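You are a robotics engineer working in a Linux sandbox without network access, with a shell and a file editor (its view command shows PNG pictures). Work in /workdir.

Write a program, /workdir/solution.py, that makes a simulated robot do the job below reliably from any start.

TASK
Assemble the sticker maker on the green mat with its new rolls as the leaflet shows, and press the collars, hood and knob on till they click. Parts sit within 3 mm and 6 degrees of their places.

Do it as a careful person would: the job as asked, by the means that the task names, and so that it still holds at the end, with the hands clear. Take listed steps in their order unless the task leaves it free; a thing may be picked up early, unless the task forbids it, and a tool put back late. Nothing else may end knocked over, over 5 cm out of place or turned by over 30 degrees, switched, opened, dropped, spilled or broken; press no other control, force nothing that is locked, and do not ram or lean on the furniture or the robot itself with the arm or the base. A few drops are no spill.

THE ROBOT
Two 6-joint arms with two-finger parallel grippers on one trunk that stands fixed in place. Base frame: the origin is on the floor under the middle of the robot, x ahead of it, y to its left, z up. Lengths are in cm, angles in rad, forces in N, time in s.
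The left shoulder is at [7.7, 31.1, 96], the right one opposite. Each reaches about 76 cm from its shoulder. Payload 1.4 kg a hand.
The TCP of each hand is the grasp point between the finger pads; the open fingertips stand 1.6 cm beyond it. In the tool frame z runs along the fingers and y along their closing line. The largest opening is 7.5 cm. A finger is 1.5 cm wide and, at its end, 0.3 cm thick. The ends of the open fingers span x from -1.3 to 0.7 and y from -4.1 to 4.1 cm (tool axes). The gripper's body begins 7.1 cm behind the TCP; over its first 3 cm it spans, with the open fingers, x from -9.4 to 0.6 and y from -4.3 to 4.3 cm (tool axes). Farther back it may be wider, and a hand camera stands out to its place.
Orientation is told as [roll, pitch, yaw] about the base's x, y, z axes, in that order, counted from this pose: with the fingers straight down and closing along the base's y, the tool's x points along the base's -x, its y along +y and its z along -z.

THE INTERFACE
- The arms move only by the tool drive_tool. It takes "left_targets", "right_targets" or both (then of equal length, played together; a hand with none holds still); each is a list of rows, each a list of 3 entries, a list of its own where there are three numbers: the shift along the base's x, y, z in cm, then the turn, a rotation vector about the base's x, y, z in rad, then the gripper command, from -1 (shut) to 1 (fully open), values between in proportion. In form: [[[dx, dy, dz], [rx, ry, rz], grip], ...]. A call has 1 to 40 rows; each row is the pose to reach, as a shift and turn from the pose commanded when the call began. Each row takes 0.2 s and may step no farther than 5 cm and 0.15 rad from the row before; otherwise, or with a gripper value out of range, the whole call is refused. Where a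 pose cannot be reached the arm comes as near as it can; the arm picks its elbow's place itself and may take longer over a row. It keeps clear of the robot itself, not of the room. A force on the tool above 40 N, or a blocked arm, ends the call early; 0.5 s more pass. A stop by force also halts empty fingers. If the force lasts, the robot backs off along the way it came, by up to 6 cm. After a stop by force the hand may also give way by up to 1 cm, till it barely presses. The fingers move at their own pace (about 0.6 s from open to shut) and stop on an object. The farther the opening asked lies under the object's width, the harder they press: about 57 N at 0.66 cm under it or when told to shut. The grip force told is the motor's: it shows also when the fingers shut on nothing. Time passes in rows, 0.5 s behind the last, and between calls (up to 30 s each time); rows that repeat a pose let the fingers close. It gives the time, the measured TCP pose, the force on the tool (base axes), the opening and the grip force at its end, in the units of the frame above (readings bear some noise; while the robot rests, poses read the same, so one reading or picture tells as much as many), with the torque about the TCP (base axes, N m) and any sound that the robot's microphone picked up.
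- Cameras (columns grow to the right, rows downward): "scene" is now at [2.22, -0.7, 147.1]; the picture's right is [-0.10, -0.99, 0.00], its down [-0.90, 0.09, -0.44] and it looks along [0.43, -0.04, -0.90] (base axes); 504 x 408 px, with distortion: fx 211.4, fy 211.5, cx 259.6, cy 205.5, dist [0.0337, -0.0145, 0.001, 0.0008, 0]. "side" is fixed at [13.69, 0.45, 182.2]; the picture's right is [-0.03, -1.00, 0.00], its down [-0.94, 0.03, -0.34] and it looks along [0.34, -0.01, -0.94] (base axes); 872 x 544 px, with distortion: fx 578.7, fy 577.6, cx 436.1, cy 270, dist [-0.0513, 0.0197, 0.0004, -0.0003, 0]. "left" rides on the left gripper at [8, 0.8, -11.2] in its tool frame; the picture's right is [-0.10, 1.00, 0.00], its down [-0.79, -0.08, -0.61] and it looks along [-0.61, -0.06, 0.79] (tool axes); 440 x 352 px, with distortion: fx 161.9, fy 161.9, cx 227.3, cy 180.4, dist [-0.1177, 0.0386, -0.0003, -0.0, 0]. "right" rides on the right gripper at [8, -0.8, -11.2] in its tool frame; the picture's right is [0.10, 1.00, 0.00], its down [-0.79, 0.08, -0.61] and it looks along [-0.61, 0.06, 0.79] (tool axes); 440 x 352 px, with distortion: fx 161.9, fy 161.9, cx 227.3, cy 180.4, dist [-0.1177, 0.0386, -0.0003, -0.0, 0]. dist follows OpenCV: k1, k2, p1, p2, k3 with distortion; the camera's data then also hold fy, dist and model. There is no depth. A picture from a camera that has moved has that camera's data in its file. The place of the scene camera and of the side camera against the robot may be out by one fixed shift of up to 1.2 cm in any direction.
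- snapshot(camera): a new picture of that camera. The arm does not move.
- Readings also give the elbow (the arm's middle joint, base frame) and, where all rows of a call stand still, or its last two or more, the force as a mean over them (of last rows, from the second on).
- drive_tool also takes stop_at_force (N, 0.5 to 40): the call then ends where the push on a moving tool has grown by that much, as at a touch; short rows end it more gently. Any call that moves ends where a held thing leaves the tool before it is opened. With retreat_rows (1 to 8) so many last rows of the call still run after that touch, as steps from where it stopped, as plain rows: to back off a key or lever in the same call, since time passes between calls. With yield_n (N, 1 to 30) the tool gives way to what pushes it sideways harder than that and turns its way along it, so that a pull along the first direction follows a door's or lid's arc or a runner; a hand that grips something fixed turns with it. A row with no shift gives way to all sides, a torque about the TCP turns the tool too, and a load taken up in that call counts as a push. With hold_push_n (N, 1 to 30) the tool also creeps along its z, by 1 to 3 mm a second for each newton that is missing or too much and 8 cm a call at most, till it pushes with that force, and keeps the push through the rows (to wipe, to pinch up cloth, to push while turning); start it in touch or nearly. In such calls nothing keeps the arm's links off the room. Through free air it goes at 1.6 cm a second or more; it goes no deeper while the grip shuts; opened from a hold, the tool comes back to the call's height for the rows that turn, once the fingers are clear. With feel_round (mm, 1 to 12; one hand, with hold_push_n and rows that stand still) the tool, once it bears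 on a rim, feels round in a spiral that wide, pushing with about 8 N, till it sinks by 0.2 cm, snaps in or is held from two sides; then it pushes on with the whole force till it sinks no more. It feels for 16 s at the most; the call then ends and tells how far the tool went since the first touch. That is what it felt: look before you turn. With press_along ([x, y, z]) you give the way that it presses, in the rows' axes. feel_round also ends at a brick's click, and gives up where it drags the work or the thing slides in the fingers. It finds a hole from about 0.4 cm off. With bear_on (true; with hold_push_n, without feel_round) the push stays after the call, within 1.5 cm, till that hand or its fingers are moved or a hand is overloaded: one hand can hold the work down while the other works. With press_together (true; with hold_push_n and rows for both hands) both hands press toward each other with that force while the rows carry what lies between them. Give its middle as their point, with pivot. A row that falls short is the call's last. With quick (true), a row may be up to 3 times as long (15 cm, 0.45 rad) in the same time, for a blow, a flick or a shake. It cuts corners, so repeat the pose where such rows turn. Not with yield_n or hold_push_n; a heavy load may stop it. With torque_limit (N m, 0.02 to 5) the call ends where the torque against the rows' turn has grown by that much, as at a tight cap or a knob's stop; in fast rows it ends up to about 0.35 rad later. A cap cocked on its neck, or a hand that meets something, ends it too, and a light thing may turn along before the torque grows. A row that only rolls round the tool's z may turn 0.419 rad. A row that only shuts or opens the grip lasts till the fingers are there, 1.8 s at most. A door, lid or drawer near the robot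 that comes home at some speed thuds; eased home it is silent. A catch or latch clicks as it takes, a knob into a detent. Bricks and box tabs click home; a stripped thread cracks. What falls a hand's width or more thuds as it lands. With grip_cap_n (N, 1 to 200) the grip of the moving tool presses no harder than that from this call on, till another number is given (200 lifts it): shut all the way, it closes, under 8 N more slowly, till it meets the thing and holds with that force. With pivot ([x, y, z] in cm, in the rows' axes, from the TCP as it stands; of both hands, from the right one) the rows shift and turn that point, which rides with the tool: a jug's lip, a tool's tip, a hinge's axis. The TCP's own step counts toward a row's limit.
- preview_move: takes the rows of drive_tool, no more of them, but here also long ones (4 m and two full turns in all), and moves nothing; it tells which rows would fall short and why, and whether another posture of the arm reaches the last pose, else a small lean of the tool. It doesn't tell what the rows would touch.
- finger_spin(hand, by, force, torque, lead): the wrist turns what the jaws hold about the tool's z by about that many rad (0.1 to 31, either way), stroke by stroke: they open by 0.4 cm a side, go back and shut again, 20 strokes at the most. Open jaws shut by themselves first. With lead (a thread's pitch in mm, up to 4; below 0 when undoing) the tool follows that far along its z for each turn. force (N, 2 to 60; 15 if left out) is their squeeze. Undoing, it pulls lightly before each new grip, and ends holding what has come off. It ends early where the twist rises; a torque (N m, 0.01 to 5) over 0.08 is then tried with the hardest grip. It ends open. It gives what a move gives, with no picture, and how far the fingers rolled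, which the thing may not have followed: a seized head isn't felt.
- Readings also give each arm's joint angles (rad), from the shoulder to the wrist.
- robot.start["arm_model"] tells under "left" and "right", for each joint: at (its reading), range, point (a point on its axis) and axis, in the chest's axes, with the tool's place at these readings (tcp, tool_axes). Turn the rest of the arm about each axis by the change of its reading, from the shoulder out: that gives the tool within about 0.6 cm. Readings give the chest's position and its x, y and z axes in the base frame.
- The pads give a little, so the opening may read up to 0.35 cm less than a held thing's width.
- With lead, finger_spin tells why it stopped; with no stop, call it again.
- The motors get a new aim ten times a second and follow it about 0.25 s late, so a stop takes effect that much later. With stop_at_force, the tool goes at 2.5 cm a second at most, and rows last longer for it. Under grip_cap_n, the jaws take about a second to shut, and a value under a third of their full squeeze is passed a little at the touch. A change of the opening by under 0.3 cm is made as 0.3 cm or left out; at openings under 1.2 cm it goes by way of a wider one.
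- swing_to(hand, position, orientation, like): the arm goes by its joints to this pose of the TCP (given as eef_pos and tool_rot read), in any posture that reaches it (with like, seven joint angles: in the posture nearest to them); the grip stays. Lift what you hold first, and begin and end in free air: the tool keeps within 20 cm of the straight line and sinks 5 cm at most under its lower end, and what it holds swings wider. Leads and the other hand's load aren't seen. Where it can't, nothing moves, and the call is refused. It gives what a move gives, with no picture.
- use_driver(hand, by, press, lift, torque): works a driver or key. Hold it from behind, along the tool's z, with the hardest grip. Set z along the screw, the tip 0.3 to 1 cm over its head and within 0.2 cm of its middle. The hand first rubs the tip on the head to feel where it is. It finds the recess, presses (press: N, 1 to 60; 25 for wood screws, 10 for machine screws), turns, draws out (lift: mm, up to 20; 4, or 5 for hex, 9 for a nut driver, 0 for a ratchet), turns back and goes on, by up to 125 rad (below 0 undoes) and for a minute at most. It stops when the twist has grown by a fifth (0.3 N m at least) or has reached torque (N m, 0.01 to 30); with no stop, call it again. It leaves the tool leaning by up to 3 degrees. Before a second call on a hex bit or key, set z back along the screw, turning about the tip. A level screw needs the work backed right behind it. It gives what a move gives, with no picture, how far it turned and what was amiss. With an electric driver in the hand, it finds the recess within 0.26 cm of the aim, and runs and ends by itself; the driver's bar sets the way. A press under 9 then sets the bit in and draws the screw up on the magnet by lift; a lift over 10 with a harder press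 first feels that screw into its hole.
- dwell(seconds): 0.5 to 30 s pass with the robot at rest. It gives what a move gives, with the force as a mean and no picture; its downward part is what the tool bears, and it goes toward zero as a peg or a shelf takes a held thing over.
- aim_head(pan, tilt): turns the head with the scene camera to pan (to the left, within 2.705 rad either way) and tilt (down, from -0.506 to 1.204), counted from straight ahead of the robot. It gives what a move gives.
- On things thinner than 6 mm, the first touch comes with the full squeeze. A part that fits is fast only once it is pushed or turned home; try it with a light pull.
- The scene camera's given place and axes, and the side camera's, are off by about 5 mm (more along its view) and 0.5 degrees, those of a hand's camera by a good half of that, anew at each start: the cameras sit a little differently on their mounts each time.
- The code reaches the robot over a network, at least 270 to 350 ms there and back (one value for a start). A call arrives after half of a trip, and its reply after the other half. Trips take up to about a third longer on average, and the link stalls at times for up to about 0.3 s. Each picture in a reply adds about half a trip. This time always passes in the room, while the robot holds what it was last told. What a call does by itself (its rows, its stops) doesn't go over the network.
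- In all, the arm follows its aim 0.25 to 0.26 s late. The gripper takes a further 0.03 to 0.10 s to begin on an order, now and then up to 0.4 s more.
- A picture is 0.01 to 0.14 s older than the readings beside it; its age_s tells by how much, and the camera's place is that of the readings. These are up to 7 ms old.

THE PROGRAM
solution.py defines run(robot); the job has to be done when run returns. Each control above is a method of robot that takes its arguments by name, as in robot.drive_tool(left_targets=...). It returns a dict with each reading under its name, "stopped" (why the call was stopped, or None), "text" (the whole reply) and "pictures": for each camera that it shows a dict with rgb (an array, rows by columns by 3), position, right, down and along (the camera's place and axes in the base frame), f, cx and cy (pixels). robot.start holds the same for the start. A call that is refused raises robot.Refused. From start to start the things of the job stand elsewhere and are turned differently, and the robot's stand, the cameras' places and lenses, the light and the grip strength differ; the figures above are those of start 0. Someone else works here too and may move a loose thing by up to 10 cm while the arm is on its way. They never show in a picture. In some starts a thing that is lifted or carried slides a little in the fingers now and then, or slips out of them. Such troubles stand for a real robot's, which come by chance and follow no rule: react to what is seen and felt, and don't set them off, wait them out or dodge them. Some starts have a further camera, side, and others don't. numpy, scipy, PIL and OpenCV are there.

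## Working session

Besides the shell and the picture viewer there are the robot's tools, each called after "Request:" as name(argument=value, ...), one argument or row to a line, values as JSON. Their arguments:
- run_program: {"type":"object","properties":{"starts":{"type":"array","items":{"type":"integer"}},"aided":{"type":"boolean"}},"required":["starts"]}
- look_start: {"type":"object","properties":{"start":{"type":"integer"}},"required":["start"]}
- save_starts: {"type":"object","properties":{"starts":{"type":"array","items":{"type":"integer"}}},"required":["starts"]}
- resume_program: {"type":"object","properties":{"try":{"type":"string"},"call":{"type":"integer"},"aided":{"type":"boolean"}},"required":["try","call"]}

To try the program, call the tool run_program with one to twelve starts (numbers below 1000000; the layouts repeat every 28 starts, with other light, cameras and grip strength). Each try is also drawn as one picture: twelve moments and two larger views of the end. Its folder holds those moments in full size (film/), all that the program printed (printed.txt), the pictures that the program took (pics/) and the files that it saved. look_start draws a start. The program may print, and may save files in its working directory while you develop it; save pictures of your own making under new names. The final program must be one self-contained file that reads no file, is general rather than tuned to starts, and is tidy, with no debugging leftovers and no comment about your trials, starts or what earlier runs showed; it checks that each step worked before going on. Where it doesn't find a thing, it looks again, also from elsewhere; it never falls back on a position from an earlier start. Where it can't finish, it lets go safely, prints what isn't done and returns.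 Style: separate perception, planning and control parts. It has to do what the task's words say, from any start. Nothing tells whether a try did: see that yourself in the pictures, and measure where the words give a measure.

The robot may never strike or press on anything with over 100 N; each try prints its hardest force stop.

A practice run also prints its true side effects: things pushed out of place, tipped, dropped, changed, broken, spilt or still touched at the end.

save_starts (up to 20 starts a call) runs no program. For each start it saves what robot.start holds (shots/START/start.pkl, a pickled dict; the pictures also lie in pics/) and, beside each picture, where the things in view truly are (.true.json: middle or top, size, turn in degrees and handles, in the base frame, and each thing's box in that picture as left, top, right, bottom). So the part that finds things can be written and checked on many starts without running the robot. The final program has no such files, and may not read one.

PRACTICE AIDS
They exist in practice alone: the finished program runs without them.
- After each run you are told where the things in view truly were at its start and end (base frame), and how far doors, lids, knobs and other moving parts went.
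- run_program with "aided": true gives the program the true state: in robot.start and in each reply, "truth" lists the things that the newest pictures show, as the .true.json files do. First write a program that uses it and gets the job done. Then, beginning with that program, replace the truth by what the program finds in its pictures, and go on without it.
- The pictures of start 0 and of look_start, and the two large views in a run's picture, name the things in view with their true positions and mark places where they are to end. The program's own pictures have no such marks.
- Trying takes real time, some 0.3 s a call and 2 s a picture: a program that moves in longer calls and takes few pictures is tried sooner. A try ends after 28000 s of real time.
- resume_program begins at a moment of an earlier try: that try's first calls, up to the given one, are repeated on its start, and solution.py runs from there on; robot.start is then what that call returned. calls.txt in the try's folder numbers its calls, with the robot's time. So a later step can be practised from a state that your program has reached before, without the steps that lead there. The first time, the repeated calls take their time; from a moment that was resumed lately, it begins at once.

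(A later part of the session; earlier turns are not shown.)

View /workdir/tmp/a.png

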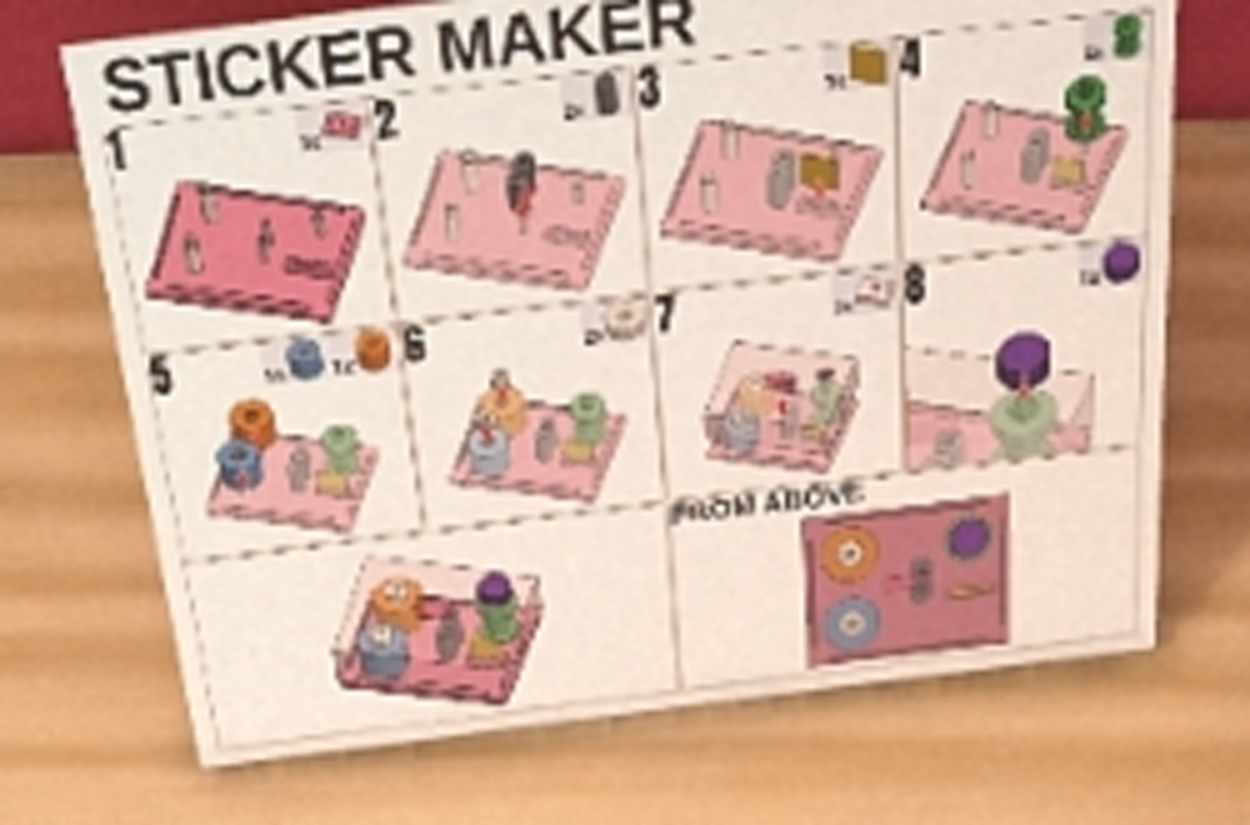

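View /workdir/tmp/b.png

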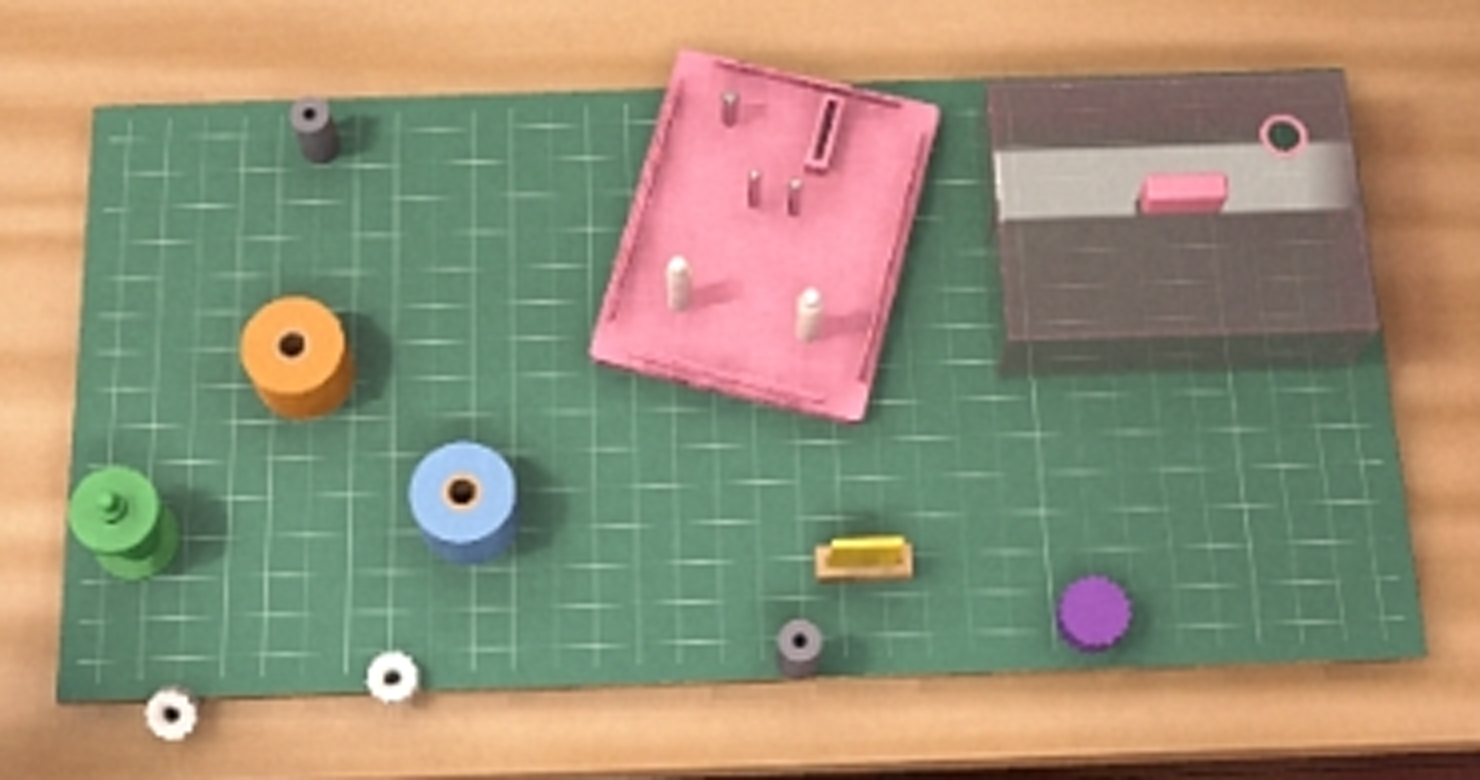

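```bash
cd /workdir; cat > tmp/ls.py <<'E'
import json,glob,pickle,os
for s in range(28):
    th={}
    d=pickle.load(open(f'shots/{s}/start.pkl','rb'))
    best=max((json.load(open(f))['things'] for f in glob.glob(f'shots/{s}/pics/*.true.json')),key=len)
    print('==',s,list(d['pictures']),d['left_eef_pos'],d['right_eef_pos'],d['chest position'],d['head pan, tilt'],len(best))
    for t in best:
        print('   %-20s'%t['name'],t['centre'],t['size'],t['yaw'],t['tilt'],t['foot_top_z'],{k:v for k,v in t.items() if k not in('name','centre','size','yaw','tilt','foot_top_z','box')} or '')
E
python3 tmp/ls.py
```

```text
== 0 ['scene', 'right', 'left', 'side'] [26.56, 46.34, 99.04] [25.85, -46.61, 101.31] [0.02, 0.01, 95.99] [-0.101, 1.119] 11
   sticker maker base   [62.2, -4.1, 77.8] [17.9, 13.9, 5.8] -16.0 0 [74.9, 80.6] 
   adhesive roll        [55.5, 19.4, 76.8] [5.0, 5.0, 3.8] -180.0 0 [74.9, 78.7] 
   pinch roller         [39.9, -4.6, 76.8] [2.0, 1.9, 3.8] -124.0 0 [74.9, 78.7] 
   backing paper roll   [47.7, 11.1, 76.8] [5.0, 5.0, 3.8] -178.0 0 [74.9, 78.7] 
   pinch roller         [68.1, 18.9, 76.8] [2.0, 1.9, 3.8] 40.0 0 [74.9, 78.7] 
   take-up spool        [47.0, 27.4, 78.2] [4.2, 4.2, 6.6] -85.0 0 [74.9, 81.5] 
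   exit guide           [44.5, -8.0, 76.9] [3.4, 0.4, 4.0] -90.0 0 [74.9, 78.9] 
   retaining collar     [38.3, 25.3, 75.0] [2.4, 2.4, 1.0] -49.0 32 [73.7, 76.3] 
   retaining collar     [39.5, 14.7, 75.4] [2.4, 2.4, 1.0] 162.0 0 [74.9, 75.8] 
   clear hood           [61.0, -24.2, 78.5] [18.0, 14.0, 7.3] -90.0 0 [74.9, 82.2] 
   winding knob         [41.4, -18.8, 75.8] [3.4, 3.4, 1.8] -122.0 0 [74.9, 76.7] 
== 1 ['scene', 'right', 'left', 'side'] [29.63, 26.28, 96.71] [30.17, -38.67, 96.49] [0.02, 0.0, 96.02] [0.021, 1.096] 12
   sticker maker base   [43.5, 3.0, 77.8] [17.9, 13.9, 5.8] -90.0 0 [74.9, 80.6] 
   adhesive roll        [54.7, 25.2, 76.8] [5.0, 5.0, 3.8] -142.0 0 [74.9, 78.7] 
   pinch roller         [34.5, 28.0, 76.8] [2.0, 1.9, 3.8] 17.0 0 [74.9, 78.7] 
   backing paper roll   [56.9, 12.6, 76.6] [5.0, 5.0, 3.8] -159.0 19 [73.8, 79.4] 
   pinch roller         [41.9, 16.0, 76.8] [2.0, 1.9, 3.8] 73.0 0 [74.9, 78.7] 
   take-up spool        [47.9, 16.8, 78.2] [4.2, 4.2, 6.6] -71.0 0 [74.9, 81.5] 
   exit guide           [29.5, -3.0, 76.9] [3.4, 0.4, 4.0] -90.0 0 [74.9, 78.9] 
   retaining collar     [32.5, -7.3, 75.4] [2.4, 2.4, 1.0] -96.0 0 [74.9, 75.8] 
   retaining collar     [50.1, 35.7, 75.4] [2.4, 2.4, 1.0] 45.0 0 [74.9, 75.8] 
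   clear hood           [47.1, -16.9, 78.5] [18.0, 14.0, 7.3] 17.0 0 [74.9, 82.2] 
   winding knob         [23.4, 8.9, 75.6] [3.4, 3.4, 1.8] 70.0 28 [73.7, 77.4] 
   green project board  [40.0, 3.0, 74.9] [66.0, 32.0, 1.9] -90.0 0 [74.0, 75.9] 
== 2 ['scene', 'right', 'left', 'side'] [32.29, 8.59, 96.81] [30.87, -12.63, 96.78] [-0.0, 0.01, 96.01] [-0.044, 1.063] 13
   sticker maker base   [42.7, -4.9, 77.8] [17.9, 13.9, 5.8] -90.0 0 [74.9, 80.6] 
   adhesive roll        [56.4, 10.8, 76.6] [5.0, 5.0, 3.8] -103.0 18 [73.8, 79.3] 
   pinch roller         [45.6, 13.7, 76.8] [2.0, 1.9, 3.8] 63.0 0 [74.9, 78.7] 
   backing paper roll   [27.9, 23.1, 76.8] [5.0, 5.0, 3.8] -180.0 0 [74.9, 78.7] 
   pinch roller         [38.3, 18.7, 76.8] [2.0, 1.9, 3.8] -102.0 0 [74.9, 78.7] 
   take-up spool        [54.2, -6.3, 78.2] [4.2, 4.2, 6.6] -102.0 0 [74.9, 81.5] 
   exit guide           [28.7, -10.8, 76.9] [3.4, 0.4, 4.0] -90.0 0 [74.9, 78.9] 
   retaining collar     [36.5, 23.1, 75.4] [2.4, 2.4, 1.0] 88.0 0 [74.9, 75.8] 
   retaining collar     [52.7, -0.1, 75.4] [2.4, 2.4, 1.0] 84.0 0 [74.9, 75.8] 
   clear hood           [43.6, -28.7, 78.5] [18.0, 14.0, 7.3] 0.0 0 [74.9, 82.2] 
   winding knob         [29.7, -28.6, 75.8] [3.4, 3.4, 1.8] 161.0 0 [74.9, 76.7] 
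   green project board  [39.3, -4.9, 74.9] [66.0, 32.0, 1.9] -90.0 0 [74.0, 75.9] 
   sticker maker leaflet [72.0, -10.7, 87.3] [42.0, 19.3, 26.5] -88.0 0 [74.0, 100.5] 
== 3 ['scene', 'right', 'left', 'side'] [23.9, 48.92, 96.77] [26.74, -5.87, 96.84] [-0.0, -0.01, 96.0] [0.049, 1.061] 12
   sticker maker base   [54.3, 5.6, 77.8] [17.9, 13.9, 5.8] 166.0 0 [74.9, 80.6] 
   adhesive roll        [32.2, 20.5, 76.8] [5.0, 5.0, 3.8] 107.0 0 [74.9, 78.7] 
   pinch roller         [31.7, -2.3, 76.8] [2.0, 1.9, 3.8] -68.0 0 [74.9, 78.7] 
   backing paper roll   [50.2, 31.5, 76.8] [5.0, 5.0, 3.8] 135.0 0 [74.9, 78.7] 
   pinch roller         [60.8, 28.9, 76.8] [2.0, 1.9, 3.8] 42.0 0 [74.9, 78.7] 
   take-up spool        [34.3, -22.3, 78.2] [4.2, 4.2, 6.6] -95.0 0 [74.9, 81.5] 
   exit guide           [34.5, -3.0, 76.9] [3.4, 0.4, 4.0] -90.0 0 [74.9, 78.9] 
   retaining collar     [29.8, -9.6, 75.4] [2.4, 2.4, 1.0] 5.0 0 [74.9, 75.8] 
   retaining collar     [61.5, 21.0, 75.1] [2.4, 2.4, 1.0] 24.0 37 [73.8, 76.4] 
   clear hood           [51.0, -19.2, 78.5] [18.0, 14.0, 7.3] -90.0 0 [74.9, 82.2] 
   winding knob         [40.4, -11.7, 75.8] [3.4, 3.4, 1.8] -155.0 0 [74.9, 76.7] 
   green project board  [45.0, 3.0, 74.9] [66.0, 32.0, 1.9] -90.0 0 [74.0, 75.9] 
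== 4 ['scene', 'right', 'left', 'side'] [32.27, 9.06, 96.8] [31.28, -11.75, 96.8] [-0.0, 0.0, 96.0] [-0.073, 0.894] 12
   sticker maker base   [53.5, -7.0, 77.8] [17.9, 13.9, 5.8] -90.0 0 [74.9, 80.6] 
   adhesive roll        [67.4, 22.6, 76.5] [5.0, 5.0, 3.8] 106.0 16 [73.8, 79.2] 
   pinch roller         [30.9, -2.7, 75.0] [2.0, 1.9, 3.8] 90.0 90 [73.7, 76.2] 
   backing paper roll   [65.5, 15.0, 76.8] [5.0, 5.0, 3.8] 177.0 0 [74.9, 78.7] 
   pinch roller         [46.4, 24.5, 76.8] [2.0, 1.9, 3.8] -47.0 0 [74.9, 78.7] 
   take-up spool        [71.0, -7.9, 76.1] [4.2, 4.2, 6.6] -88.0 90 [73.1, 79.0] 
   exit guide           [39.5, -13.0, 76.9] [3.4, 0.4, 4.0] -90.0 0 [74.9, 78.9] 
   retaining collar     [34.3, 22.0, 75.4] [2.4, 2.4, 1.0] 85.0 0 [74.9, 75.8] 
   retaining collar     [39.7, 20.8, 75.4] [2.4, 2.4, 1.0] -105.0 0 [74.9, 75.8] 
   clear hood           [59.8, -31.4, 78.5] [18.0, 14.0, 7.3] -78.0 0 [74.9, 82.2] 
   winding knob         [35.4, -30.8, 75.8] [3.4, 3.4, 1.8] 160.0 0 [74.9, 76.7] 
   green project board  [50.0, -7.0, 74.9] [66.0, 32.0, 1.9] -90.0 0 [74.0, 75.9] 
== 5 ['scene', 'right', 'left', 'side'] [32.07, 23.26, 96.88] [32.09, -9.95, 96.86] [-0.0, 0.01, 96.0] [0.058, 1.087] 13
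   sticker maker base   [48.7, 0.0, 77.8] [17.9, 13.9, 5.8] 25.0 0 [74.9, 80.6] 
   adhesive roll        [38.5, 22.2, 76.8] [5.0, 5.0, 3.8] -105.0 0 [74.9, 78.7] 
   pinch roller         [57.9, 16.8, 75.0] [2.0, 1.9, 3.8] 88.0 90 [73.6, 76.3] 
   backing paper roll   [30.4, 26.0, 76.8] [5.0, 5.0, 3.8] -175.0 0 [74.9, 78.7] 
   pinch roller         [47.9, 33.5, 75.0] [2.0, 1.9, 3.8] 12.0 90 [73.7, 76.2] 
   take-up spool        [23.7, 6.3, 78.2] [4.2, 4.2, 6.6] 113.0 0 [74.9, 81.5] 
   exit guide           [28.9, -7.9, 76.9] [3.4, 0.4, 4.0] -89.0 0 [74.9, 78.9] 
   retaining collar     [53.3, 28.9, 75.4] [2.4, 2.4, 1.0] -111.0 0 [74.9, 75.8] 
   retaining collar     [34.3, 16.1, 75.4] [2.4, 2.4, 1.0] -104.0 0 [74.9, 75.8] 
   clear hood           [43.7, -20.8, 78.5] [18.0, 14.0, 7.3] -167.0 0 [74.9, 82.2] 
   winding knob         [28.9, -13.5, 75.8] [3.4, 3.4, 1.8] -74.0 0 [74.9, 76.7] 
   green project board  [39.3, -1.8, 74.9] [66.0, 32.0, 1.9] -89.0 0 [74.0, 75.9] 
   sticker maker leaflet [73.7, -3.3, 87.3] [42.0, 19.3, 26.5] -88.0 0 [74.0, 100.5] 
== 6 ['scene', 'right', 'left', 'side'] [33.71, 24.46, 96.8] [26.54, -6.2, 96.89] [0.0, 0.0, 96.0] [0.087, 0.997] 12
   sticker maker base   [56.7, 6.9, 77.8] [17.9, 13.9, 5.8] 177.0 0 [74.9, 80.6] 
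   adhesive roll        [67.0, 25.3, 76.6] [5.0, 5.0, 3.8] 108.0 19 [73.8, 79.5] 
   pinch roller         [61.0, 18.6, 76.8] [2.0, 1.9, 3.8] -120.0 0 [74.9, 78.7] 
   backing paper roll   [34.8, 34.7, 76.8] [5.0, 5.0, 3.8] -2.0 0 [74.9, 78.7] 
   pinch roller         [52.6, 17.6, 76.8] [2.0, 1.9, 3.8] -115.0 0 [74.9, 78.7] 
   take-up spool        [34.7, 24.6, 78.2] [4.2, 4.2, 6.6] -155.0 0 [74.9, 81.5] 
   exit guide           [39.1, 2.3, 76.9] [3.4, 0.4, 4.0] -91.0 0 [74.9, 78.9] 
   retaining collar     [47.8, 40.3, 75.4] [2.4, 2.4, 1.0] -125.0 0 [74.9, 75.8] 
   retaining collar     [51.5, 26.0, 75.4] [2.4, 2.4, 1.0] 30.0 0 [74.9, 75.8] 
   clear hood           [54.7, -16.5, 78.5] [18.0, 14.0, 7.3] -108.0 0 [74.9, 82.2] 
   winding knob         [38.6, 15.4, 75.8] [3.4, 3.4, 1.8] -129.0 0 [74.9, 76.7] 
   green project board  [49.8, 8.1, 74.9] [66.0, 32.0, 1.9] -91.0 0 [74.0, 75.9] 
== 7 ['scene', 'right', 'left', 'side'] [31.39, 12.09, 96.98] [31.62, -11.06, 96.79] [0.0, -0.0, 96.02] [-0.099, 1.066] 12
   sticker maker base   [48.3, -1.5, 77.8] [17.9, 13.9, 5.8] -89.0 0 [74.9, 80.6] 
   adhesive roll        [28.8, 22.8, 76.8] [5.0, 5.0, 3.8] -123.0 0 [74.9, 78.7] 
   pinch roller         [36.0, 25.1, 76.8] [2.0, 1.9, 3.8] -92.0 0 [74.9, 78.7] 
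   backing paper roll   [55.1, 24.6, 76.8] [5.0, 5.0, 3.8] -88.0 0 [74.9, 78.7] 
   pinch roller         [59.0, 6.6, 76.8] [2.0, 1.9, 3.8] 175.0 0 [74.9, 78.7] 
   take-up spool        [29.4, 11.5, 78.2] [4.2, 4.2, 6.6] 166.0 0 [74.9, 81.5] 
   exit guide           [34.5, -7.8, 76.9] [3.4, 0.4, 4.0] -89.0 0 [74.9, 78.9] 
   retaining collar     [29.9, 5.9, 75.4] [2.4, 2.4, 1.0] -78.0 0 [74.9, 75.8] 
   retaining collar     [58.1, 19.2, 75.4] [2.4, 2.4, 1.0] 43.0 0 [74.9, 75.8] 
   clear hood           [52.2, -25.0, 78.5] [18.0, 14.0, 7.3] 95.0 0 [74.9, 82.2] 
   winding knob         [33.9, -24.2, 75.8] [3.4, 3.4, 1.8] -174.0 0 [74.9, 76.7] 
   green project board  [44.9, -1.6, 74.9] [66.0, 32.0, 1.9] -89.0 0 [74.0, 75.9] 
== 8 ['scene', 'right', 'left', 'side'] [30.01, 24.99, 96.85] [26.67, -5.35, 96.91] [-0.01, -0.02, 96.0] [-0.04, 1.03] 12
   sticker maker base   [55.1, 4.3, 77.8] [17.9, 13.9, 5.8] -121.0 0 [74.9, 80.6] 
   adhesive roll        [56.9, 27.8, 76.8] [5.0, 5.0, 3.8] -91.0 0 [74.9, 78.7] 
   pinch roller         [38.3, 22.9, 76.8] [2.0, 1.9, 3.8] 126.0 0 [74.9, 78.7] 
   backing paper roll   [32.1, 9.5, 76.8] [5.0, 5.0, 3.8] -2.0 0 [74.9, 78.7] 
   pinch roller         [38.6, 29.0, 76.8] [2.0, 1.9, 3.8] 43.0 0 [74.9, 78.7] 
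   take-up spool        [33.7, -21.7, 78.2] [4.2, 4.2, 6.6] -79.0 0 [74.9, 81.5] 
   exit guide           [34.3, -2.8, 76.9] [3.4, 0.4, 4.0] -91.0 0 [74.9, 78.9] 
   retaining collar     [37.2, 16.0, 75.4] [2.4, 2.4, 1.0] 40.0 0 [74.9, 75.8] 
   retaining collar     [34.2, 24.8, 75.4] [2.4, 2.4, 1.0] 170.0 0 [74.9, 75.8] 
   clear hood           [50.5, -19.3, 78.5] [18.0, 14.0, 7.3] -91.0 0 [74.9, 82.2] 
   winding knob         [34.4, -11.5, 75.8] [3.4, 3.4, 1.8] -148.0 0 [74.9, 76.7] 
   green project board  [44.9, 3.0, 74.9] [66.0, 32.0, 1.9] -91.0 0 [74.0, 75.9] 
== 9 ['scene', 'right', 'left', 'side'] [29.24, 26.78, 96.76] [29.74, -40.64, 96.48] [-0.01, -0.0, 95.99] [0.035, 0.869] 12
   sticker maker base   [58.2, 6.1, 77.8] [17.9, 13.9, 5.8] -92.0 0 [74.9, 80.6] 
   adhesive roll        [59.3, 34.4, 76.8] [5.0, 5.0, 3.8] -92.0 0 [74.9, 78.7] 
   pinch roller         [41.0, 21.3, 76.8] [2.0, 1.9, 3.8] 120.0 0 [74.9, 78.7] 
   backing paper roll   [51.6, 23.0, 76.8] [5.0, 5.0, 3.8] 26.0 0 [74.9, 78.7] 
   pinch roller         [49.1, 31.3, 76.8] [2.0, 1.9, 3.8] 121.0 0 [74.9, 78.7] 
   take-up spool        [43.0, 7.8, 78.2] [4.2, 4.2, 6.6] -27.0 0 [74.9, 81.5] 
   exit guide           [44.0, 0.7, 76.9] [3.4, 0.4, 4.0] -92.0 0 [74.9, 78.9] 
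   retaining collar     [43.8, 16.5, 75.4] [2.4, 2.4, 1.0] 158.0 0 [74.9, 75.8] 
   retaining collar     [42.3, 30.3, 75.4] [2.4, 2.4, 1.0] -144.0 0 [74.9, 75.8] 
   clear hood           [62.2, -18.9, 78.5] [18.0, 14.0, 7.3] -138.0 0 [74.9, 82.2] 
   winding knob         [71.6, 3.6, 75.5] [3.4, 3.4, 1.8] -118.0 22 [73.8, 77.2] 
   green project board  [54.7, 6.3, 74.9] [66.0, 32.0, 1.9] -92.0 0 [74.0, 75.9] 
== 10 ['scene', 'right', 'left', 'side'] [26.34, 45.98, 96.77] [30.79, -12.82, 96.9] [0.01, 0.01, 95.98] [-0.281, 1.136] 12
   sticker maker base   [58.0, -8.1, 77.8] [17.9, 13.9, 5.8] 100.0 0 [74.9, 80.6] 
   adhesive roll        [45.4, 24.0, 76.8] [5.0, 5.0, 3.8] 179.0 0 [74.9, 78.7] 
   pinch roller         [39.9, 23.2, 76.8] [2.0, 1.9, 3.8] 39.0 0 [74.9, 78.7] 
   backing paper roll   [56.9, 24.6, 76.8] [5.0, 5.0, 3.8] -77.0 0 [74.9, 78.7] 
   pinch roller         [50.1, 16.8, 76.8] [2.0, 1.9, 3.8] 123.0 0 [74.9, 78.7] 
   take-up spool        [37.1, 3.0, 78.2] [4.2, 4.2, 6.6] 44.0 0 [74.9, 81.5] 
   exit guide           [39.4, -14.3, 76.9] [3.4, 0.4, 4.0] -90.0 0 [74.9, 78.9] 
   retaining collar     [59.7, 15.7, 75.4] [2.4, 2.4, 1.0] 11.0 0 [74.9, 75.8] 
   retaining collar     [43.5, 14.3, 75.4] [2.4, 2.4, 1.0] -76.0 0 [74.9, 75.8] 
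   clear hood           [57.3, -33.1, 78.5] [18.0, 14.0, 7.3] 115.0 0 [74.9, 82.2] 
   winding knob         [36.5, -30.6, 75.8] [3.4, 3.4, 1.8] -109.0 0 [74.9, 76.7] 
   green project board  [49.8, -8.3, 74.9] [66.0, 32.0, 1.9] -90.0 0 [74.0, 75.9] 
== 11 ['scene', 'right', 'left', 'side'] [32.02, 23.32, 99.99] [26.99, -4.52, 99.89] [-0.0, 0.01, 96.01] [0.113, 1.087] 12
   sticker maker base   [43.7, 4.6, 77.8] [17.9, 13.9, 5.8] -90.0 0 [74.9, 80.6] 
   adhesive roll        [55.9, 31.1, 76.8] [5.0, 5.0, 3.8] -30.0 0 [74.9, 78.7] 
   pinch roller         [35.0, 36.5, 76.8] [2.0, 1.9, 3.8] 179.0 0 [74.9, 78.7] 
   backing paper roll   [24.7, 33.4, 76.8] [5.0, 5.0, 3.8] 93.0 0 [74.9, 78.7] 
   pinch roller         [42.8, 29.6, 76.8] [2.0, 1.9, 3.8] 131.0 0 [74.9, 78.7] 
   take-up spool        [25.6, -8.1, 78.2] [4.2, 4.2, 6.6] -14.0 0 [74.9, 81.5] 
   exit guide           [29.8, -1.5, 76.9] [3.4, 0.4, 4.0] -90.0 0 [74.9, 78.9] 
   retaining collar     [32.3, 24.7, 75.4] [2.4, 2.4, 1.0] 76.0 0 [74.9, 75.8] 
   retaining collar     [34.2, 18.4, 75.4] [2.4, 2.4, 1.0] 119.0 0 [74.9, 75.8] 
   clear hood           [46.4, -17.5, 78.5] [18.0, 14.0, 7.3] -90.0 0 [74.9, 82.2] 
   winding knob         [33.0, -7.4, 75.8] [3.4, 3.4, 1.8] 52.0 0 [74.9, 76.7] 
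   green project board  [40.2, 4.6, 74.9] [66.0, 32.0, 1.9] -90.0 0 [74.0, 75.9] 
== 12 ['scene', 'right', 'left', 'side'] [29.35, 15.92, 101.81] [26.37, -6.82, 96.81] [-0.01, -0.01, 96.0] [-0.094, 1.101] 12
   sticker maker base   [43.5, -2.0, 77.8] [17.9, 13.9, 5.8] -90.0 0 [74.9, 80.6] 
   adhesive roll        [30.8, 21.9, 76.8] [5.0, 5.0, 3.8] -153.0 0 [74.9, 78.7] 
   pinch roller         [36.9, 12.4, 76.8] [2.0, 1.9, 3.8] 127.0 0 [74.9, 78.7] 
   backing paper roll   [44.2, 11.9, 76.8] [5.0, 5.0, 3.8] -64.0 0 [74.9, 78.7] 
   pinch roller         [25.4, -3.8, 76.8] [2.0, 1.9, 3.8] 76.0 0 [74.9, 78.7] 
   take-up spool        [54.3, 4.5, 78.2] [4.2, 4.2, 6.6] 165.0 0 [74.9, 81.5] 
   exit guide           [29.5, -8.0, 76.9] [3.4, 0.4, 4.0] -90.0 0 [74.9, 78.9] 
   retaining collar     [29.6, 2.9, 75.4] [2.4, 2.4, 1.0] -174.0 0 [74.9, 75.8] 
   retaining collar     [49.1, 27.5, 75.4] [2.4, 2.4, 1.0] 117.0 0 [74.9, 75.8] 
   clear hood           [44.0, -22.3, 78.5] [18.0, 14.0, 7.3] 6.0 0 [74.9, 82.2] 
   winding knob         [23.4, 7.5, 75.6] [3.4, 3.4, 1.8] 107.0 29 [73.8, 77.4] 
   green project board  [40.0, -2.0, 74.9] [66.0, 32.0, 1.9] -90.0 0 [74.0, 75.9] 
== 13 ['scene', 'right', 'left', 'side'] [25.75, 46.64, 100.34] [31.65, -10.78, 96.9] [-0.0, -0.01, 95.99] [-0.086, 0.923] 12
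   sticker maker base   [54.0, -1.8, 77.8] [17.9, 13.9, 5.8] 110.0 0 [74.9, 80.6] 
   adhesive roll        [43.0, 32.0, 76.6] [5.0, 5.0, 3.8] 84.0 18 [73.9, 79.2] 
   pinch roller         [54.6, 26.7, 76.8] [2.0, 1.9, 3.8] 146.0 0 [74.9, 78.7] 
   backing paper roll   [46.0, 15.3, 76.8] [5.0, 5.0, 3.8] -2.0 0 [74.9, 78.7] 
   pinch roller         [31.6, -12.2, 76.8] [2.0, 1.9, 3.8] 109.0 0 [74.9, 78.7] 
   take-up spool        [29.6, 14.2, 78.2] [4.2, 4.2, 6.6] 51.0 0 [74.9, 81.5] 
< truncated lines 178-190 >
...     [28.4, -21.8, 78.2] [4.2, 4.2, 6.6] 77.0 0 [74.9, 81.5] 
   exit guide           [33.4, -20.3, 76.9] [3.4, 0.4, 4.0] -89.0 0 [74.9, 78.9] 
   retaining collar     [52.2, 17.1, 75.4] [2.4, 2.4, 1.0] 77.0 0 [74.9, 75.8] 
   retaining collar     [32.1, -15.5, 75.4] [2.4, 2.4, 1.0] 2.0 0 [74.9, 75.8] 
   clear hood           [53.0, -32.9, 78.5] [18.0, 14.0, 7.3] -9.0 0 [74.9, 82.2] 
   winding knob         [28.2, -28.6, 75.8] [3.4, 3.4, 1.8] 90.0 0 [74.9, 76.7] 
   green project board  [43.8, -14.1, 74.9] [66.0, 32.0, 1.9] -89.0 0 [74.0, 75.9] 
== 15 ['scene', 'right', 'left', 'side'] [33.39, 21.4, 96.79] [30.84, -13.56, 96.96] [0.01, 0.0, 95.99] [0.059, 1.033] 12
   sticker maker base   [48.6, 3.4, 77.8] [17.9, 13.9, 5.8] -91.0 0 [74.9, 80.6] 
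   adhesive roll        [62.6, 26.1, 76.6] [5.0, 5.0, 3.8] -61.0 19 [73.7, 79.5] 
   pinch roller         [63.6, 11.5, 75.0] [2.0, 1.9, 3.8] -102.0 90 [73.7, 76.2] 
   backing paper roll   [62.1, 1.7, 76.6] [5.0, 5.0, 3.8] -25.0 18 [73.8, 79.4] 
   pinch roller         [38.9, 13.9, 76.8] [2.0, 1.9, 3.8] -123.0 0 [74.9, 78.7] 
   take-up spool        [34.6, 29.6, 78.2] [4.2, 4.2, 6.6] 86.0 0 [74.9, 81.5] 
   exit guide           [34.5, -2.2, 76.9] [3.4, 0.4, 4.0] -91.0 0 [74.9, 78.9] 
   retaining collar     [28.7, 14.7, 75.0] [2.4, 2.4, 1.0] -140.0 31 [73.7, 76.3] 
   retaining collar     [34.0, 14.8, 75.4] [2.4, 2.4, 1.0] 105.0 0 [74.9, 75.8] 
   clear hood           [56.3, -18.0, 78.5] [18.0, 14.0, 7.3] -100.0 0 [74.9, 82.2] 
   winding knob         [35.0, -23.7, 75.8] [3.4, 3.4, 1.8] 41.0 0 [74.9, 76.7] 
   green project board  [45.2, 3.5, 74.9] [66.0, 32.0, 1.9] -91.0 0 [74.0, 75.9] 
== 16 ['scene', 'right', 'left', 'side'] [27.99, 43.84, 100.99] [33.74, -20.72, 96.76] [0.0, -0.02, 95.98] [-0.199, 1.079] 12
   sticker maker base   [48.5, -12.0, 77.8] [17.9, 13.9, 5.8] -90.0 0 [74.9, 80.6] 
   adhesive roll        [48.7, 8.6, 76.8] [5.0, 5.0, 3.8] 140.0 0 [74.9, 78.7] 
   pinch roller         [58.9, -2.2, 76.8] [2.0, 1.9, 3.8] 32.0 0 [74.9, 78.7] 
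   backing paper roll   [62.4, 6.4, 76.5] [5.0, 5.0, 3.8] -124.0 15 [73.7, 79.2] 
   pinch roller         [55.3, 10.6, 76.8] [2.0, 1.9, 3.8] -101.0 0 [74.9, 78.7] 
   take-up spool        [29.1, -36.7, 78.2] [4.2, 4.2, 6.6] 12.0 0 [74.9, 81.5] 
   exit guide           [34.5, -18.0, 76.9] [3.4, 0.4, 4.0] -90.0 0 [74.9, 78.9] 
   retaining collar     [39.2, 14.6, 75.4] [2.4, 2.4, 1.0] -118.0 0 [74.9, 75.8] 
   retaining collar     [42.8, 18.9, 75.4] [2.4, 2.4, 1.0] -2.0 0 [74.9, 75.8] 
   clear hood           [51.1, -37.1, 78.5] [18.0, 14.0, 7.3] -143.0 0 [74.9, 82.2] 
   winding knob         [29.8, -23.7, 75.8] [3.4, 3.4, 1.8] -54.0 0 [74.9, 76.7] 
   green project board  [45.0, -12.0, 74.9] [66.0, 32.0, 1.9] -90.0 0 [74.0, 75.9] 
== 17 ['scene', 'right', 'left', 'side'] [33.15, 21.01, 96.84] [31.79, -10.32, 96.88] [-0.01, -0.0, 95.99] [-0.086, 1.072] 13
   sticker maker base   [42.9, 0.3, 77.8] [17.9, 13.9, 5.8] 93.0 0 [74.9, 80.6] 
   adhesive roll        [30.4, 13.9, 76.8] [5.0, 5.0, 3.8] -152.0 0 [74.9, 78.7] 
   pinch roller         [21.5, 3.2, 75.0] [2.0, 1.9, 3.8] -89.0 90 [74.0, 75.9] 
   backing paper roll   [45.5, 29.8, 76.8] [5.0, 5.0, 3.8] 99.0 0 [74.9, 78.7] 
   pinch roller         [24.6, 10.3, 76.8] [2.0, 1.9, 3.8] 1.0 0 [74.9, 78.7] 
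   take-up spool        [61.5, 22.5, 76.1] [4.2, 4.2, 6.6] -93.0 89 [73.4, 78.8] 
   exit guide           [29.5, -3.0, 76.9] [3.4, 0.4, 4.0] -90.0 0 [74.9, 78.9] 
   retaining collar     [56.4, 32.0, 75.2] [2.4, 2.4, 1.0] 125.0 46 [73.6, 76.7] 
   retaining collar     [39.8, 21.4, 75.4] [2.4, 2.4, 1.0] -109.0 0 [74.9, 75.8] 
   clear hood           [44.1, -21.5, 78.5] [18.0, 14.0, 7.3] -107.0 0 [74.9, 82.2] 
   winding knob         [24.2, -16.7, 75.8] [3.4, 3.4, 1.8] 111.0 0 [74.9, 76.7] 
   green project board  [40.0, 3.0, 74.9] [66.0, 32.0, 1.9] -90.0 0 [74.0, 75.9] 
   sticker maker leaflet [71.5, -5.2, 87.3] [42.0, 19.3, 26.5] -89.0 0 [74.0, 100.5] 
== 18 ['scene', 'right', 'left', 'side'] [33.3, 28.66, 96.73] [29.35, -40.66, 96.41] [0.0, -0.01, 96.01] [-0.058, 1.016] 12
   sticker maker base   [53.5, 3.0, 77.8] [17.9, 13.9, 5.8] -90.0 0 [74.9, 80.6] 
   adhesive roll        [58.0, 28.5, 76.8] [5.0, 5.0, 3.8] -90.0 0 [74.9, 78.7] 
   pinch roller         [53.0, 25.2, 76.8] [2.0, 1.9, 3.8] -117.0 0 [74.9, 78.7] 
   backing paper roll   [55.0, 17.8, 76.8] [5.0, 5.0, 3.8] -169.0 0 [74.9, 78.7] 
   pinch roller         [41.8, 14.4, 76.8] [2.0, 1.9, 3.8] 44.0 0 [74.9, 78.7] 
   take-up spool        [57.1, 41.6, 76.1] [4.2, 4.2, 6.6] -12.0 89 [73.1, 79.0] 
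   exit guide           [39.5, -3.0, 76.9] [3.4, 0.4, 4.0] -90.0 0 [74.9, 78.9] 
   retaining collar     [66.4, 24.1, 75.1] [2.4, 2.4, 1.0] -54.0 44 [73.6, 76.7] 
   retaining collar     [36.4, 28.0, 75.4] [2.4, 2.4, 1.0] -145.0 0 [74.9, 75.8] 
   clear hood           [55.4, -22.6, 78.5] [18.0, 14.0, 7.3] 113.0 0 [74.9, 82.2] 
   winding knob         [33.4, 9.7, 75.6] [3.4, 3.4, 1.8] -108.0 29 [73.8, 77.4] 
   green project board  [50.0, 3.0, 74.9] [66.0, 32.0, 1.9] -90.0 0 [74.0, 75.9] 
== 19 ['scene', 'right', 'left', 'side'] [25.34, 47.09, 96.81] [26.55, -45.54, 101.73] [0.0, -0.0, 95.99] [-0.119, 0.955] 11
   sticker maker base   [61.8, -3.6, 77.8] [17.9, 13.9, 5.8] 34.0 0 [74.9, 80.6] 
   adhesive roll        [62.3, 29.2, 76.6] [5.0, 5.0, 3.8] -49.0 18 [73.7, 79.4] 
   pinch roller         [38.1, 7.4, 76.8] [2.0, 1.9, 3.8] -90.0 0 [74.9, 78.7] 
   backing paper roll   [43.4, 24.2, 76.8] [5.0, 5.0, 3.8] -97.0 0 [74.9, 78.7] 
   pinch roller         [66.2, 20.6, 76.8] [2.0, 1.9, 3.8] 48.0 0 [74.9, 78.7] 
   take-up spool        [56.5, 20.4, 78.2] [4.2, 4.2, 6.6] -132.0 0 [74.9, 81.5] 
   exit guide           [43.3, -10.9, 76.9] [3.4, 0.4, 4.0] -90.0 0 [74.9, 78.9] 
   retaining collar     [49.0, 25.8, 75.4] [2.4, 2.4, 1.0] 85.0 0 [74.9, 75.8] 
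   retaining collar     [56.9, 14.5, 75.4] [2.4, 2.4, 1.0] 2.0 0 [74.9, 75.8] 
   clear hood           [57.8, -27.4, 78.5] [18.0, 14.0, 7.3] -15.0 0 [74.9, 82.2] 
   winding knob         [39.0, -10.9, 75.8] [3.4, 3.4, 1.8] -153.0 0 [74.9, 76.7] 
== 20 ['scene', 'right', 'left', 'side'] [31.8, 10.12, 96.94] [29.46, -15.71, 99.09] [0.01, -0.01, 96.0] [-0.056, 1.1] 13
   sticker maker base   [46.1, -1.3, 77.8] [17.9, 13.9, 5.8] 60.0 0 [74.9, 80.6] 
   adhesive roll        [47.0, 26.9, 76.8] [5.0, 5.0, 3.8] 6.0 0 [74.9, 78.7] 
   pinch roller         [36.5, -19.5, 76.8] [2.0, 1.9, 3.8] -12.0 0 [74.9, 78.7] 
   backing paper roll   [55.3, 19.4, 76.8] [5.0, 5.0, 3.8] -55.0 0 [74.9, 78.7] 
   pinch roller         [31.7, 11.4, 76.8] [2.0, 1.9, 3.8] -43.0 0 [74.9, 78.7] 
   take-up spool        [38.7, 21.0, 78.2] [4.2, 4.2, 6.6] 126.0 0 [74.9, 81.5] 
   exit guide           [29.5, -8.0, 76.9] [3.4, 0.4, 4.0] -90.0 0 [74.9, 78.9] 
   retaining collar     [30.9, 25.9, 75.4] [2.4, 2.4, 1.0] -162.0 0 [74.9, 75.8] 
   retaining collar     [23.6, 8.0, 75.2] [2.4, 2.4, 1.0] -95.0 44 [73.9, 76.4] 
   clear hood           [46.0, -24.2, 78.5] [18.0, 14.0, 7.3] -90.0 0 [74.9, 82.2] 
   winding knob         [29.9, -16.1, 75.8] [3.4, 3.4, 1.8] 37.0 0 [74.9, 76.7] 
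   green project board  [40.0, -2.0, 74.9] [66.0, 32.0, 1.9] -90.0 0 [74.0, 75.9] 
   sticker maker leaflet [71.4, 9.1, 87.3] [42.0, 19.3, 26.5] -88.0 0 [74.0, 100.5] 
== 21 ['scene', 'right', 'left', 'side'] [27.79, 28.07, 96.87] [30.34, -38.39, 96.75] [-0.01, 0.01, 96.01] [0.22, 1.065] 12
   sticker maker base   [55.3, 4.6, 77.8] [17.9, 13.9, 5.8] -40.0 0 [74.9, 80.6] 
   adhesive roll        [64.4, 33.1, 76.8] [5.0, 5.0, 3.8] -55.0 0 [74.9, 78.7] 
   pinch roller         [38.8, 33.8, 76.8] [2.0, 1.9, 3.8] 79.0 0 [74.9, 78.7] 
   backing paper roll   [58.0, 19.5, 76.8] [5.0, 5.0, 3.8] -90.0 0 [74.9, 78.7] 
   pinch roller         [36.3, 24.3, 76.8] [2.0, 1.9, 3.8] -168.0 0 [74.9, 78.7] 
   take-up spool        [46.2, 32.0, 78.2] [4.2, 4.2, 6.6] -7.0 0 [74.9, 81.5] 
   exit guide           [39.5, -3.0, 76.9] [3.4, 0.4, 4.0] -90.0 0 [74.9, 78.9] 
   retaining collar     [53.2, 27.9, 75.4] [2.4, 2.4, 1.0] 96.0 0 [74.9, 75.8] 
   retaining collar     [39.5, 28.8, 75.4] [2.4, 2.4, 1.0] -117.0 0 [74.9, 75.8] 
   clear hood           [56.0, -19.2, 78.5] [18.0, 14.0, 7.3] -90.0 0 [74.9, 82.2] 
   winding knob         [39.7, 15.8, 75.8] [3.4, 3.4, 1.8] -159.0 0 [74.9, 76.7] 
   green project board  [50.0, 3.0, 74.9] [66.0, 32.0, 1.9] -90.0 0 [74.0, 75.9] 
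== 22 ['scene', 'right', 'left', 'side'] [30.0, 39.69, 96.54] [31.96, -23.25, 96.79] [0.01, -0.01, 96.0] [-0.298, 0.962] 12
   sticker maker base   [53.7, -12.7, 77.8] [17.9, 13.9, 5.8] -91.0 0 [74.9, 80.6] 
   adhesive roll        [66.2, 11.5, 76.8] [5.0, 5.0, 3.8] -21.0 0 [74.9, 78.7] 
   pinch roller         [40.0, -13.2, 76.8] [2.0, 1.9, 3.8] 157.0 0 [74.9, 78.7] 
   backing paper roll   [62.0, 1.7, 76.8] [5.0, 5.0, 3.8] 12.0 0 [74.9, 78.7] 
   pinch roller         [38.7, -1.5, 76.8] [2.0, 1.9, 3.8] 1.0 0 [74.9, 78.7] 
   take-up spool        [46.6, 17.9, 78.2] [4.2, 4.2, 6.6] -16.0 0 [74.9, 81.5] 
   exit guide           [39.6, -18.3, 76.9] [3.4, 0.4, 4.0] -91.0 0 [74.9, 78.9] 
   retaining collar     [61.5, 18.4, 75.4] [2.4, 2.4, 1.0] -28.0 0 [74.9, 75.8] 
   retaining collar     [35.1, 3.7, 75.4] [2.4, 2.4, 1.0] -151.0 0 [74.9, 75.8] 
   clear hood           [55.7, -34.9, 78.5] [18.0, 14.0, 7.3] -91.0 0 [74.9, 82.2] 
   winding knob         [40.8, -40.4, 75.8] [3.4, 3.4, 1.8] 19.0 0 [74.9, 76.7] 
   green project board  [50.2, -12.6, 74.9] [66.0, 32.0, 1.9] -91.0 0 [74.0, 75.9] 
== 23 ['scene', 'right', 'left', 'side'] [34.97, 18.61, 96.82] [32.23, -9.41, 96.76] [-0.0, -0.0, 95.99] [-0.089, 1.031] 12
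   sticker maker base   [53.2, -1.9, 77.8] [17.9, 13.9, 5.8] -92.0 0 [74.9, 80.6] 
   adhesive roll        [44.2, 21.3, 76.8] [5.0, 5.0, 3.8] -9.0 0 [74.9, 78.7] 
   pinch roller         [52.6, 12.3, 76.8] [2.0, 1.9, 3.8] -127.0 0 [74.9, 78.7] 
   backing paper roll   [58.5, 20.4, 76.8] [5.0, 5.0, 3.8] 118.0 0 [74.9, 78.7] 
   pinch roller         [63.5, 5.8, 76.8] [2.0, 1.9, 3.8] 116.0 0 [74.9, 78.7] 
   take-up spool        [45.6, 31.1, 78.2] [4.2, 4.2, 6.6] 90.0 0 [74.9, 81.5] 
   exit guide           [39.0, -7.2, 76.9] [3.4, 0.4, 4.0] -92.0 0 [74.9, 78.9] 
   retaining collar     [42.1, 9.2, 75.4] [2.4, 2.4, 1.0] 138.0 0 [74.9, 75.8] 
   retaining collar     [34.0, 23.0, 75.0] [2.4, 2.4, 1.0] -86.0 31 [73.9, 76.1] 
   clear hood           [51.8, -28.1, 78.5] [18.0, 14.0, 7.3] -107.0 0 [74.9, 82.2] 
   winding knob         [41.8, -13.5, 75.8] [3.4, 3.4, 1.8] 50.0 0 [74.9, 76.7] 
   green project board  [49.7, -1.7, 74.9] [66.0, 32.0, 1.9] -92.0 0 [74.0, 75.9] 
== 24 ['scene', 'right', 'left', 'side'] [29.91, 25.99, 102.06] [26.95, -5.17, 96.76] [-0.02, 0.0, 96.02] [0.129, 1.031] 12
   sticker maker base   [48.5, 7.1, 77.8] [17.9, 13.9, 5.8] -88.0 0 [74.9, 80.6] 
   adhesive roll        [55.7, 26.5, 76.8] [5.0, 5.0, 3.8] 20.0 0 [74.9, 78.7] 
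   pinch roller         [39.4, 18.3, 76.8] [2.0, 1.9, 3.8] -159.0 0 [74.9, 78.7] 
   backing paper roll   [46.2, 41.5, 76.5] [5.0, 5.0, 3.8] 94.0 15 [74.0, 79.0] 
   pinch roller         [37.7, 36.2, 76.8] [2.0, 1.9, 3.8] -111.0 0 [74.9, 78.7] 
   take-up spool        [30.6, 34.7, 78.2] [4.2, 4.2, 6.6] -138.0 0 [74.9, 81.5] 
   exit guide           [34.7, 0.6, 76.9] [3.4, 0.4, 4.0] -88.0 0 [74.9, 78.9] 
   retaining collar     [39.7, -10.0, 75.4] [2.4, 2.4, 1.0] -131.0 0 [74.9, 75.8] 
   retaining collar     [55.4, 33.2, 75.4] [2.4, 2.4, 1.0] -43.0 0 [74.9, 75.8] 
   clear hood           [51.8, -15.0, 78.5] [18.0, 14.0, 7.3] -88.0 0 [74.9, 82.2] 
   winding knob         [33.5, -6.9, 75.8] [3.4, 3.4, 1.8] 53.0 0 [74.9, 76.7] 
   green project board  [45.0, 7.0, 74.9] [66.0, 32.0, 1.9] -88.0 0 [74.0, 75.9] 
== 25 ['scene', 'right', 'left', 'side'] [25.47, 47.13, 99.89] [31.58, -11.41, 96.88] [-0.02, 0.01, 95.99] [0.01, 1.052] 12
   sticker maker base   [65.8, -3.4, 77.8] [17.9, 13.9, 5.8] 83.0 0 [74.9, 80.6] 
   adhesive roll        [62.8, 27.6, 76.8] [5.0, 5.0, 3.8] -5.0 0 [74.9, 78.7] 
   pinch roller         [36.4, 21.2, 75.0] [2.0, 1.9, 3.8] 94.0 90 [73.7, 76.2] 
   backing paper roll   [59.8, 11.7, 76.8] [5.0, 5.0, 3.8] -26.0 0 [74.9, 78.7] 
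   pinch roller         [53.9, 26.3, 76.8] [2.0, 1.9, 3.8] -25.0 0 [74.9, 78.7] 
   take-up spool        [44.9, 25.3, 78.2] [4.2, 4.2, 6.6] -84.0 0 [74.9, 81.5] 
   exit guide           [44.5, -8.7, 76.9] [3.4, 0.4, 4.0] -91.0 0 [74.9, 78.9] 
   retaining collar     [42.1, 14.3, 75.4] [2.4, 2.4, 1.0] -140.0 0 [74.9, 75.8] 
   retaining collar     [46.2, -12.8, 75.4] [2.4, 2.4, 1.0] -179.0 0 [74.9, 75.8] 
   clear hood           [51.3, -26.6, 78.5] [18.0, 14.0, 7.3] -99.0 0 [74.9, 82.2] 
   winding knob         [39.4, -4.1, 75.8] [3.4, 3.4, 1.8] 90.0 0 [74.9, 76.7] 
   green project board  [55.1, -2.9, 74.9] [66.0, 32.0, 1.9] -91.0 0 [74.0, 75.9] 
== 26 ['scene', 'right', 'left', 'side'] [25.71, 47.24, 101.86] [30.62, -13.2, 96.79] [-0.02, 0.01, 96.0] [-0.11, 0.881] 12
   sticker maker base   [48.4, -3.5, 77.8] [17.9, 13.9, 5.8] -88.0 0 [74.9, 80.6] 
   adhesive roll        [46.3, 26.6, 76.8] [5.0, 5.0, 3.8] -137.0 0 [74.9, 78.7] 
   pinch roller         [32.9, 1.2, 76.8] [2.0, 1.9, 3.8] 94.0 0 [74.9, 78.7] 
   backing paper roll   [61.0, 15.5, 76.6] [5.0, 5.0, 3.8] -174.0 19 [74.0, 79.3] 
   pinch roller         [62.2, 21.1, 75.0] [2.0, 1.9, 3.8] 87.0 90 [74.0, 75.9] 
   take-up spool        [29.4, -5.4, 78.2] [4.2, 4.2, 6.6] 17.0 0 [74.9, 81.5] 
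   exit guide           [34.6, -10.0, 76.9] [3.4, 0.4, 4.0] -88.0 0 [74.9, 78.9] 
   retaining collar     [54.5, 12.2, 75.4] [2.4, 2.4, 1.0] 164.0 0 [74.9, 75.8] 
   retaining collar     [46.7, 19.1, 75.4] [2.4, 2.4, 1.0] -107.0 0 [74.9, 75.8] 
   clear hood           [53.4, -26.7, 78.5] [18.0, 14.0, 7.3] -7.0 0 [74.9, 82.2] 
   winding knob         [60.7, -11.7, 75.8] [3.4, 3.4, 1.8] -131.0 0 [74.9, 76.7] 
   green project board  [44.9, -3.6, 74.9] [66.0, 32.0, 1.9] -88.0 0 [74.0, 75.9] 
== 27 ['scene', 'right', 'left', 'side'] [29.48, 25.6, 96.86] [26.68, -5.55, 96.86] [0.03, 0.01, 96.0] [-0.187, 1.045] 12
   sticker maker base   [52.1, 3.8, 77.6] [17.9, 13.9, 5.8] -1.0 1 [74.6, 80.7] 
   adhesive roll        [57.0, 20.7, 76.6] [5.0, 5.0, 3.8] -25.0 18 [73.8, 79.4] 
   pinch roller         [30.1, 30.5, 76.8] [2.0, 1.9, 3.8] -76.0 0 [74.9, 78.7] 
   backing paper roll   [38.2, 25.5, 76.8] [5.0, 5.0, 3.8] -6.0 0 [74.9, 78.7] 
   pinch roller         [43.9, 21.3, 76.8] [2.0, 1.9, 3.8] -15.0 0 [74.9, 78.7] 
   take-up spool        [47.5, 14.6, 78.2] [4.2, 4.2, 6.6] 166.0 0 [74.9, 81.5] 
   exit guide           [29.5, -3.0, 76.9] [3.4, 0.4, 4.0] -90.0 0 [74.9, 78.9] 
   retaining collar     [55.5, 33.3, 75.4] [2.4, 2.4, 1.0] 78.0 0 [74.9, 75.8] 
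   retaining collar     [25.6, 25.4, 75.4] [2.4, 2.4, 1.0] 44.0 0 [74.9, 75.8] 
   clear hood           [45.8, -23.1, 78.5] [18.0, 14.0, 7.3] 94.0 0 [74.9, 82.2] 
   winding knob         [23.1, -14.0, 75.5] [3.4, 3.4, 1.8] -65.0 24 [73.8, 77.2] 
   green project board  [40.0, 3.0, 74.9] [66.0, 32.0, 1.9] -90.0 0 [74.0, 75.9] 
```

```bash
cd /workdir; cat > tmp/mont.py <<'E'
import sys,cv2,numpy as np
def mont(ims,cols,out):
    h=max(i.shape[0] for i in ims); w=max(i.shape[1] for i in ims)
    rows=(len(ims)+cols-1)//cols
    M=np.zeros((rows*h,cols*w,3),np.uint8)
    for k,i in enumerate(ims):
        M[k//cols*h:k//cols*h+i.shape[0],k%cols*w:k%cols*w+i.shape[1]]=i
    cv2.imwrite(out,M)
if __name__=='__main__':
    out=sys.argv[1]; cols=int(sys.argv[2]); s=float(sys.argv[3])
    ims=[]
    for p in sys.argv[4:]:
        i=cv2.resize(cv2.imread(p),None,fx=s,fy=s,interpolation=cv2.INTER_CUBIC if s>1 else cv2.INTER_AREA)
        cv2.putText(i,p[-28:],(3,12),0,0.4,(0,255,255),1); ims.append(i)
    mont(ims,cols,out)
E
python3 tmp/mont.py tmp/a.png 2 1 shots/{4,5,17,18}/pics/000_side.png; python3 tmp/mont.py tmp/b.png 3 1 shots/{4,5,17,18,22,9}/pics/000_scene.png
```

```text
(no output)
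```

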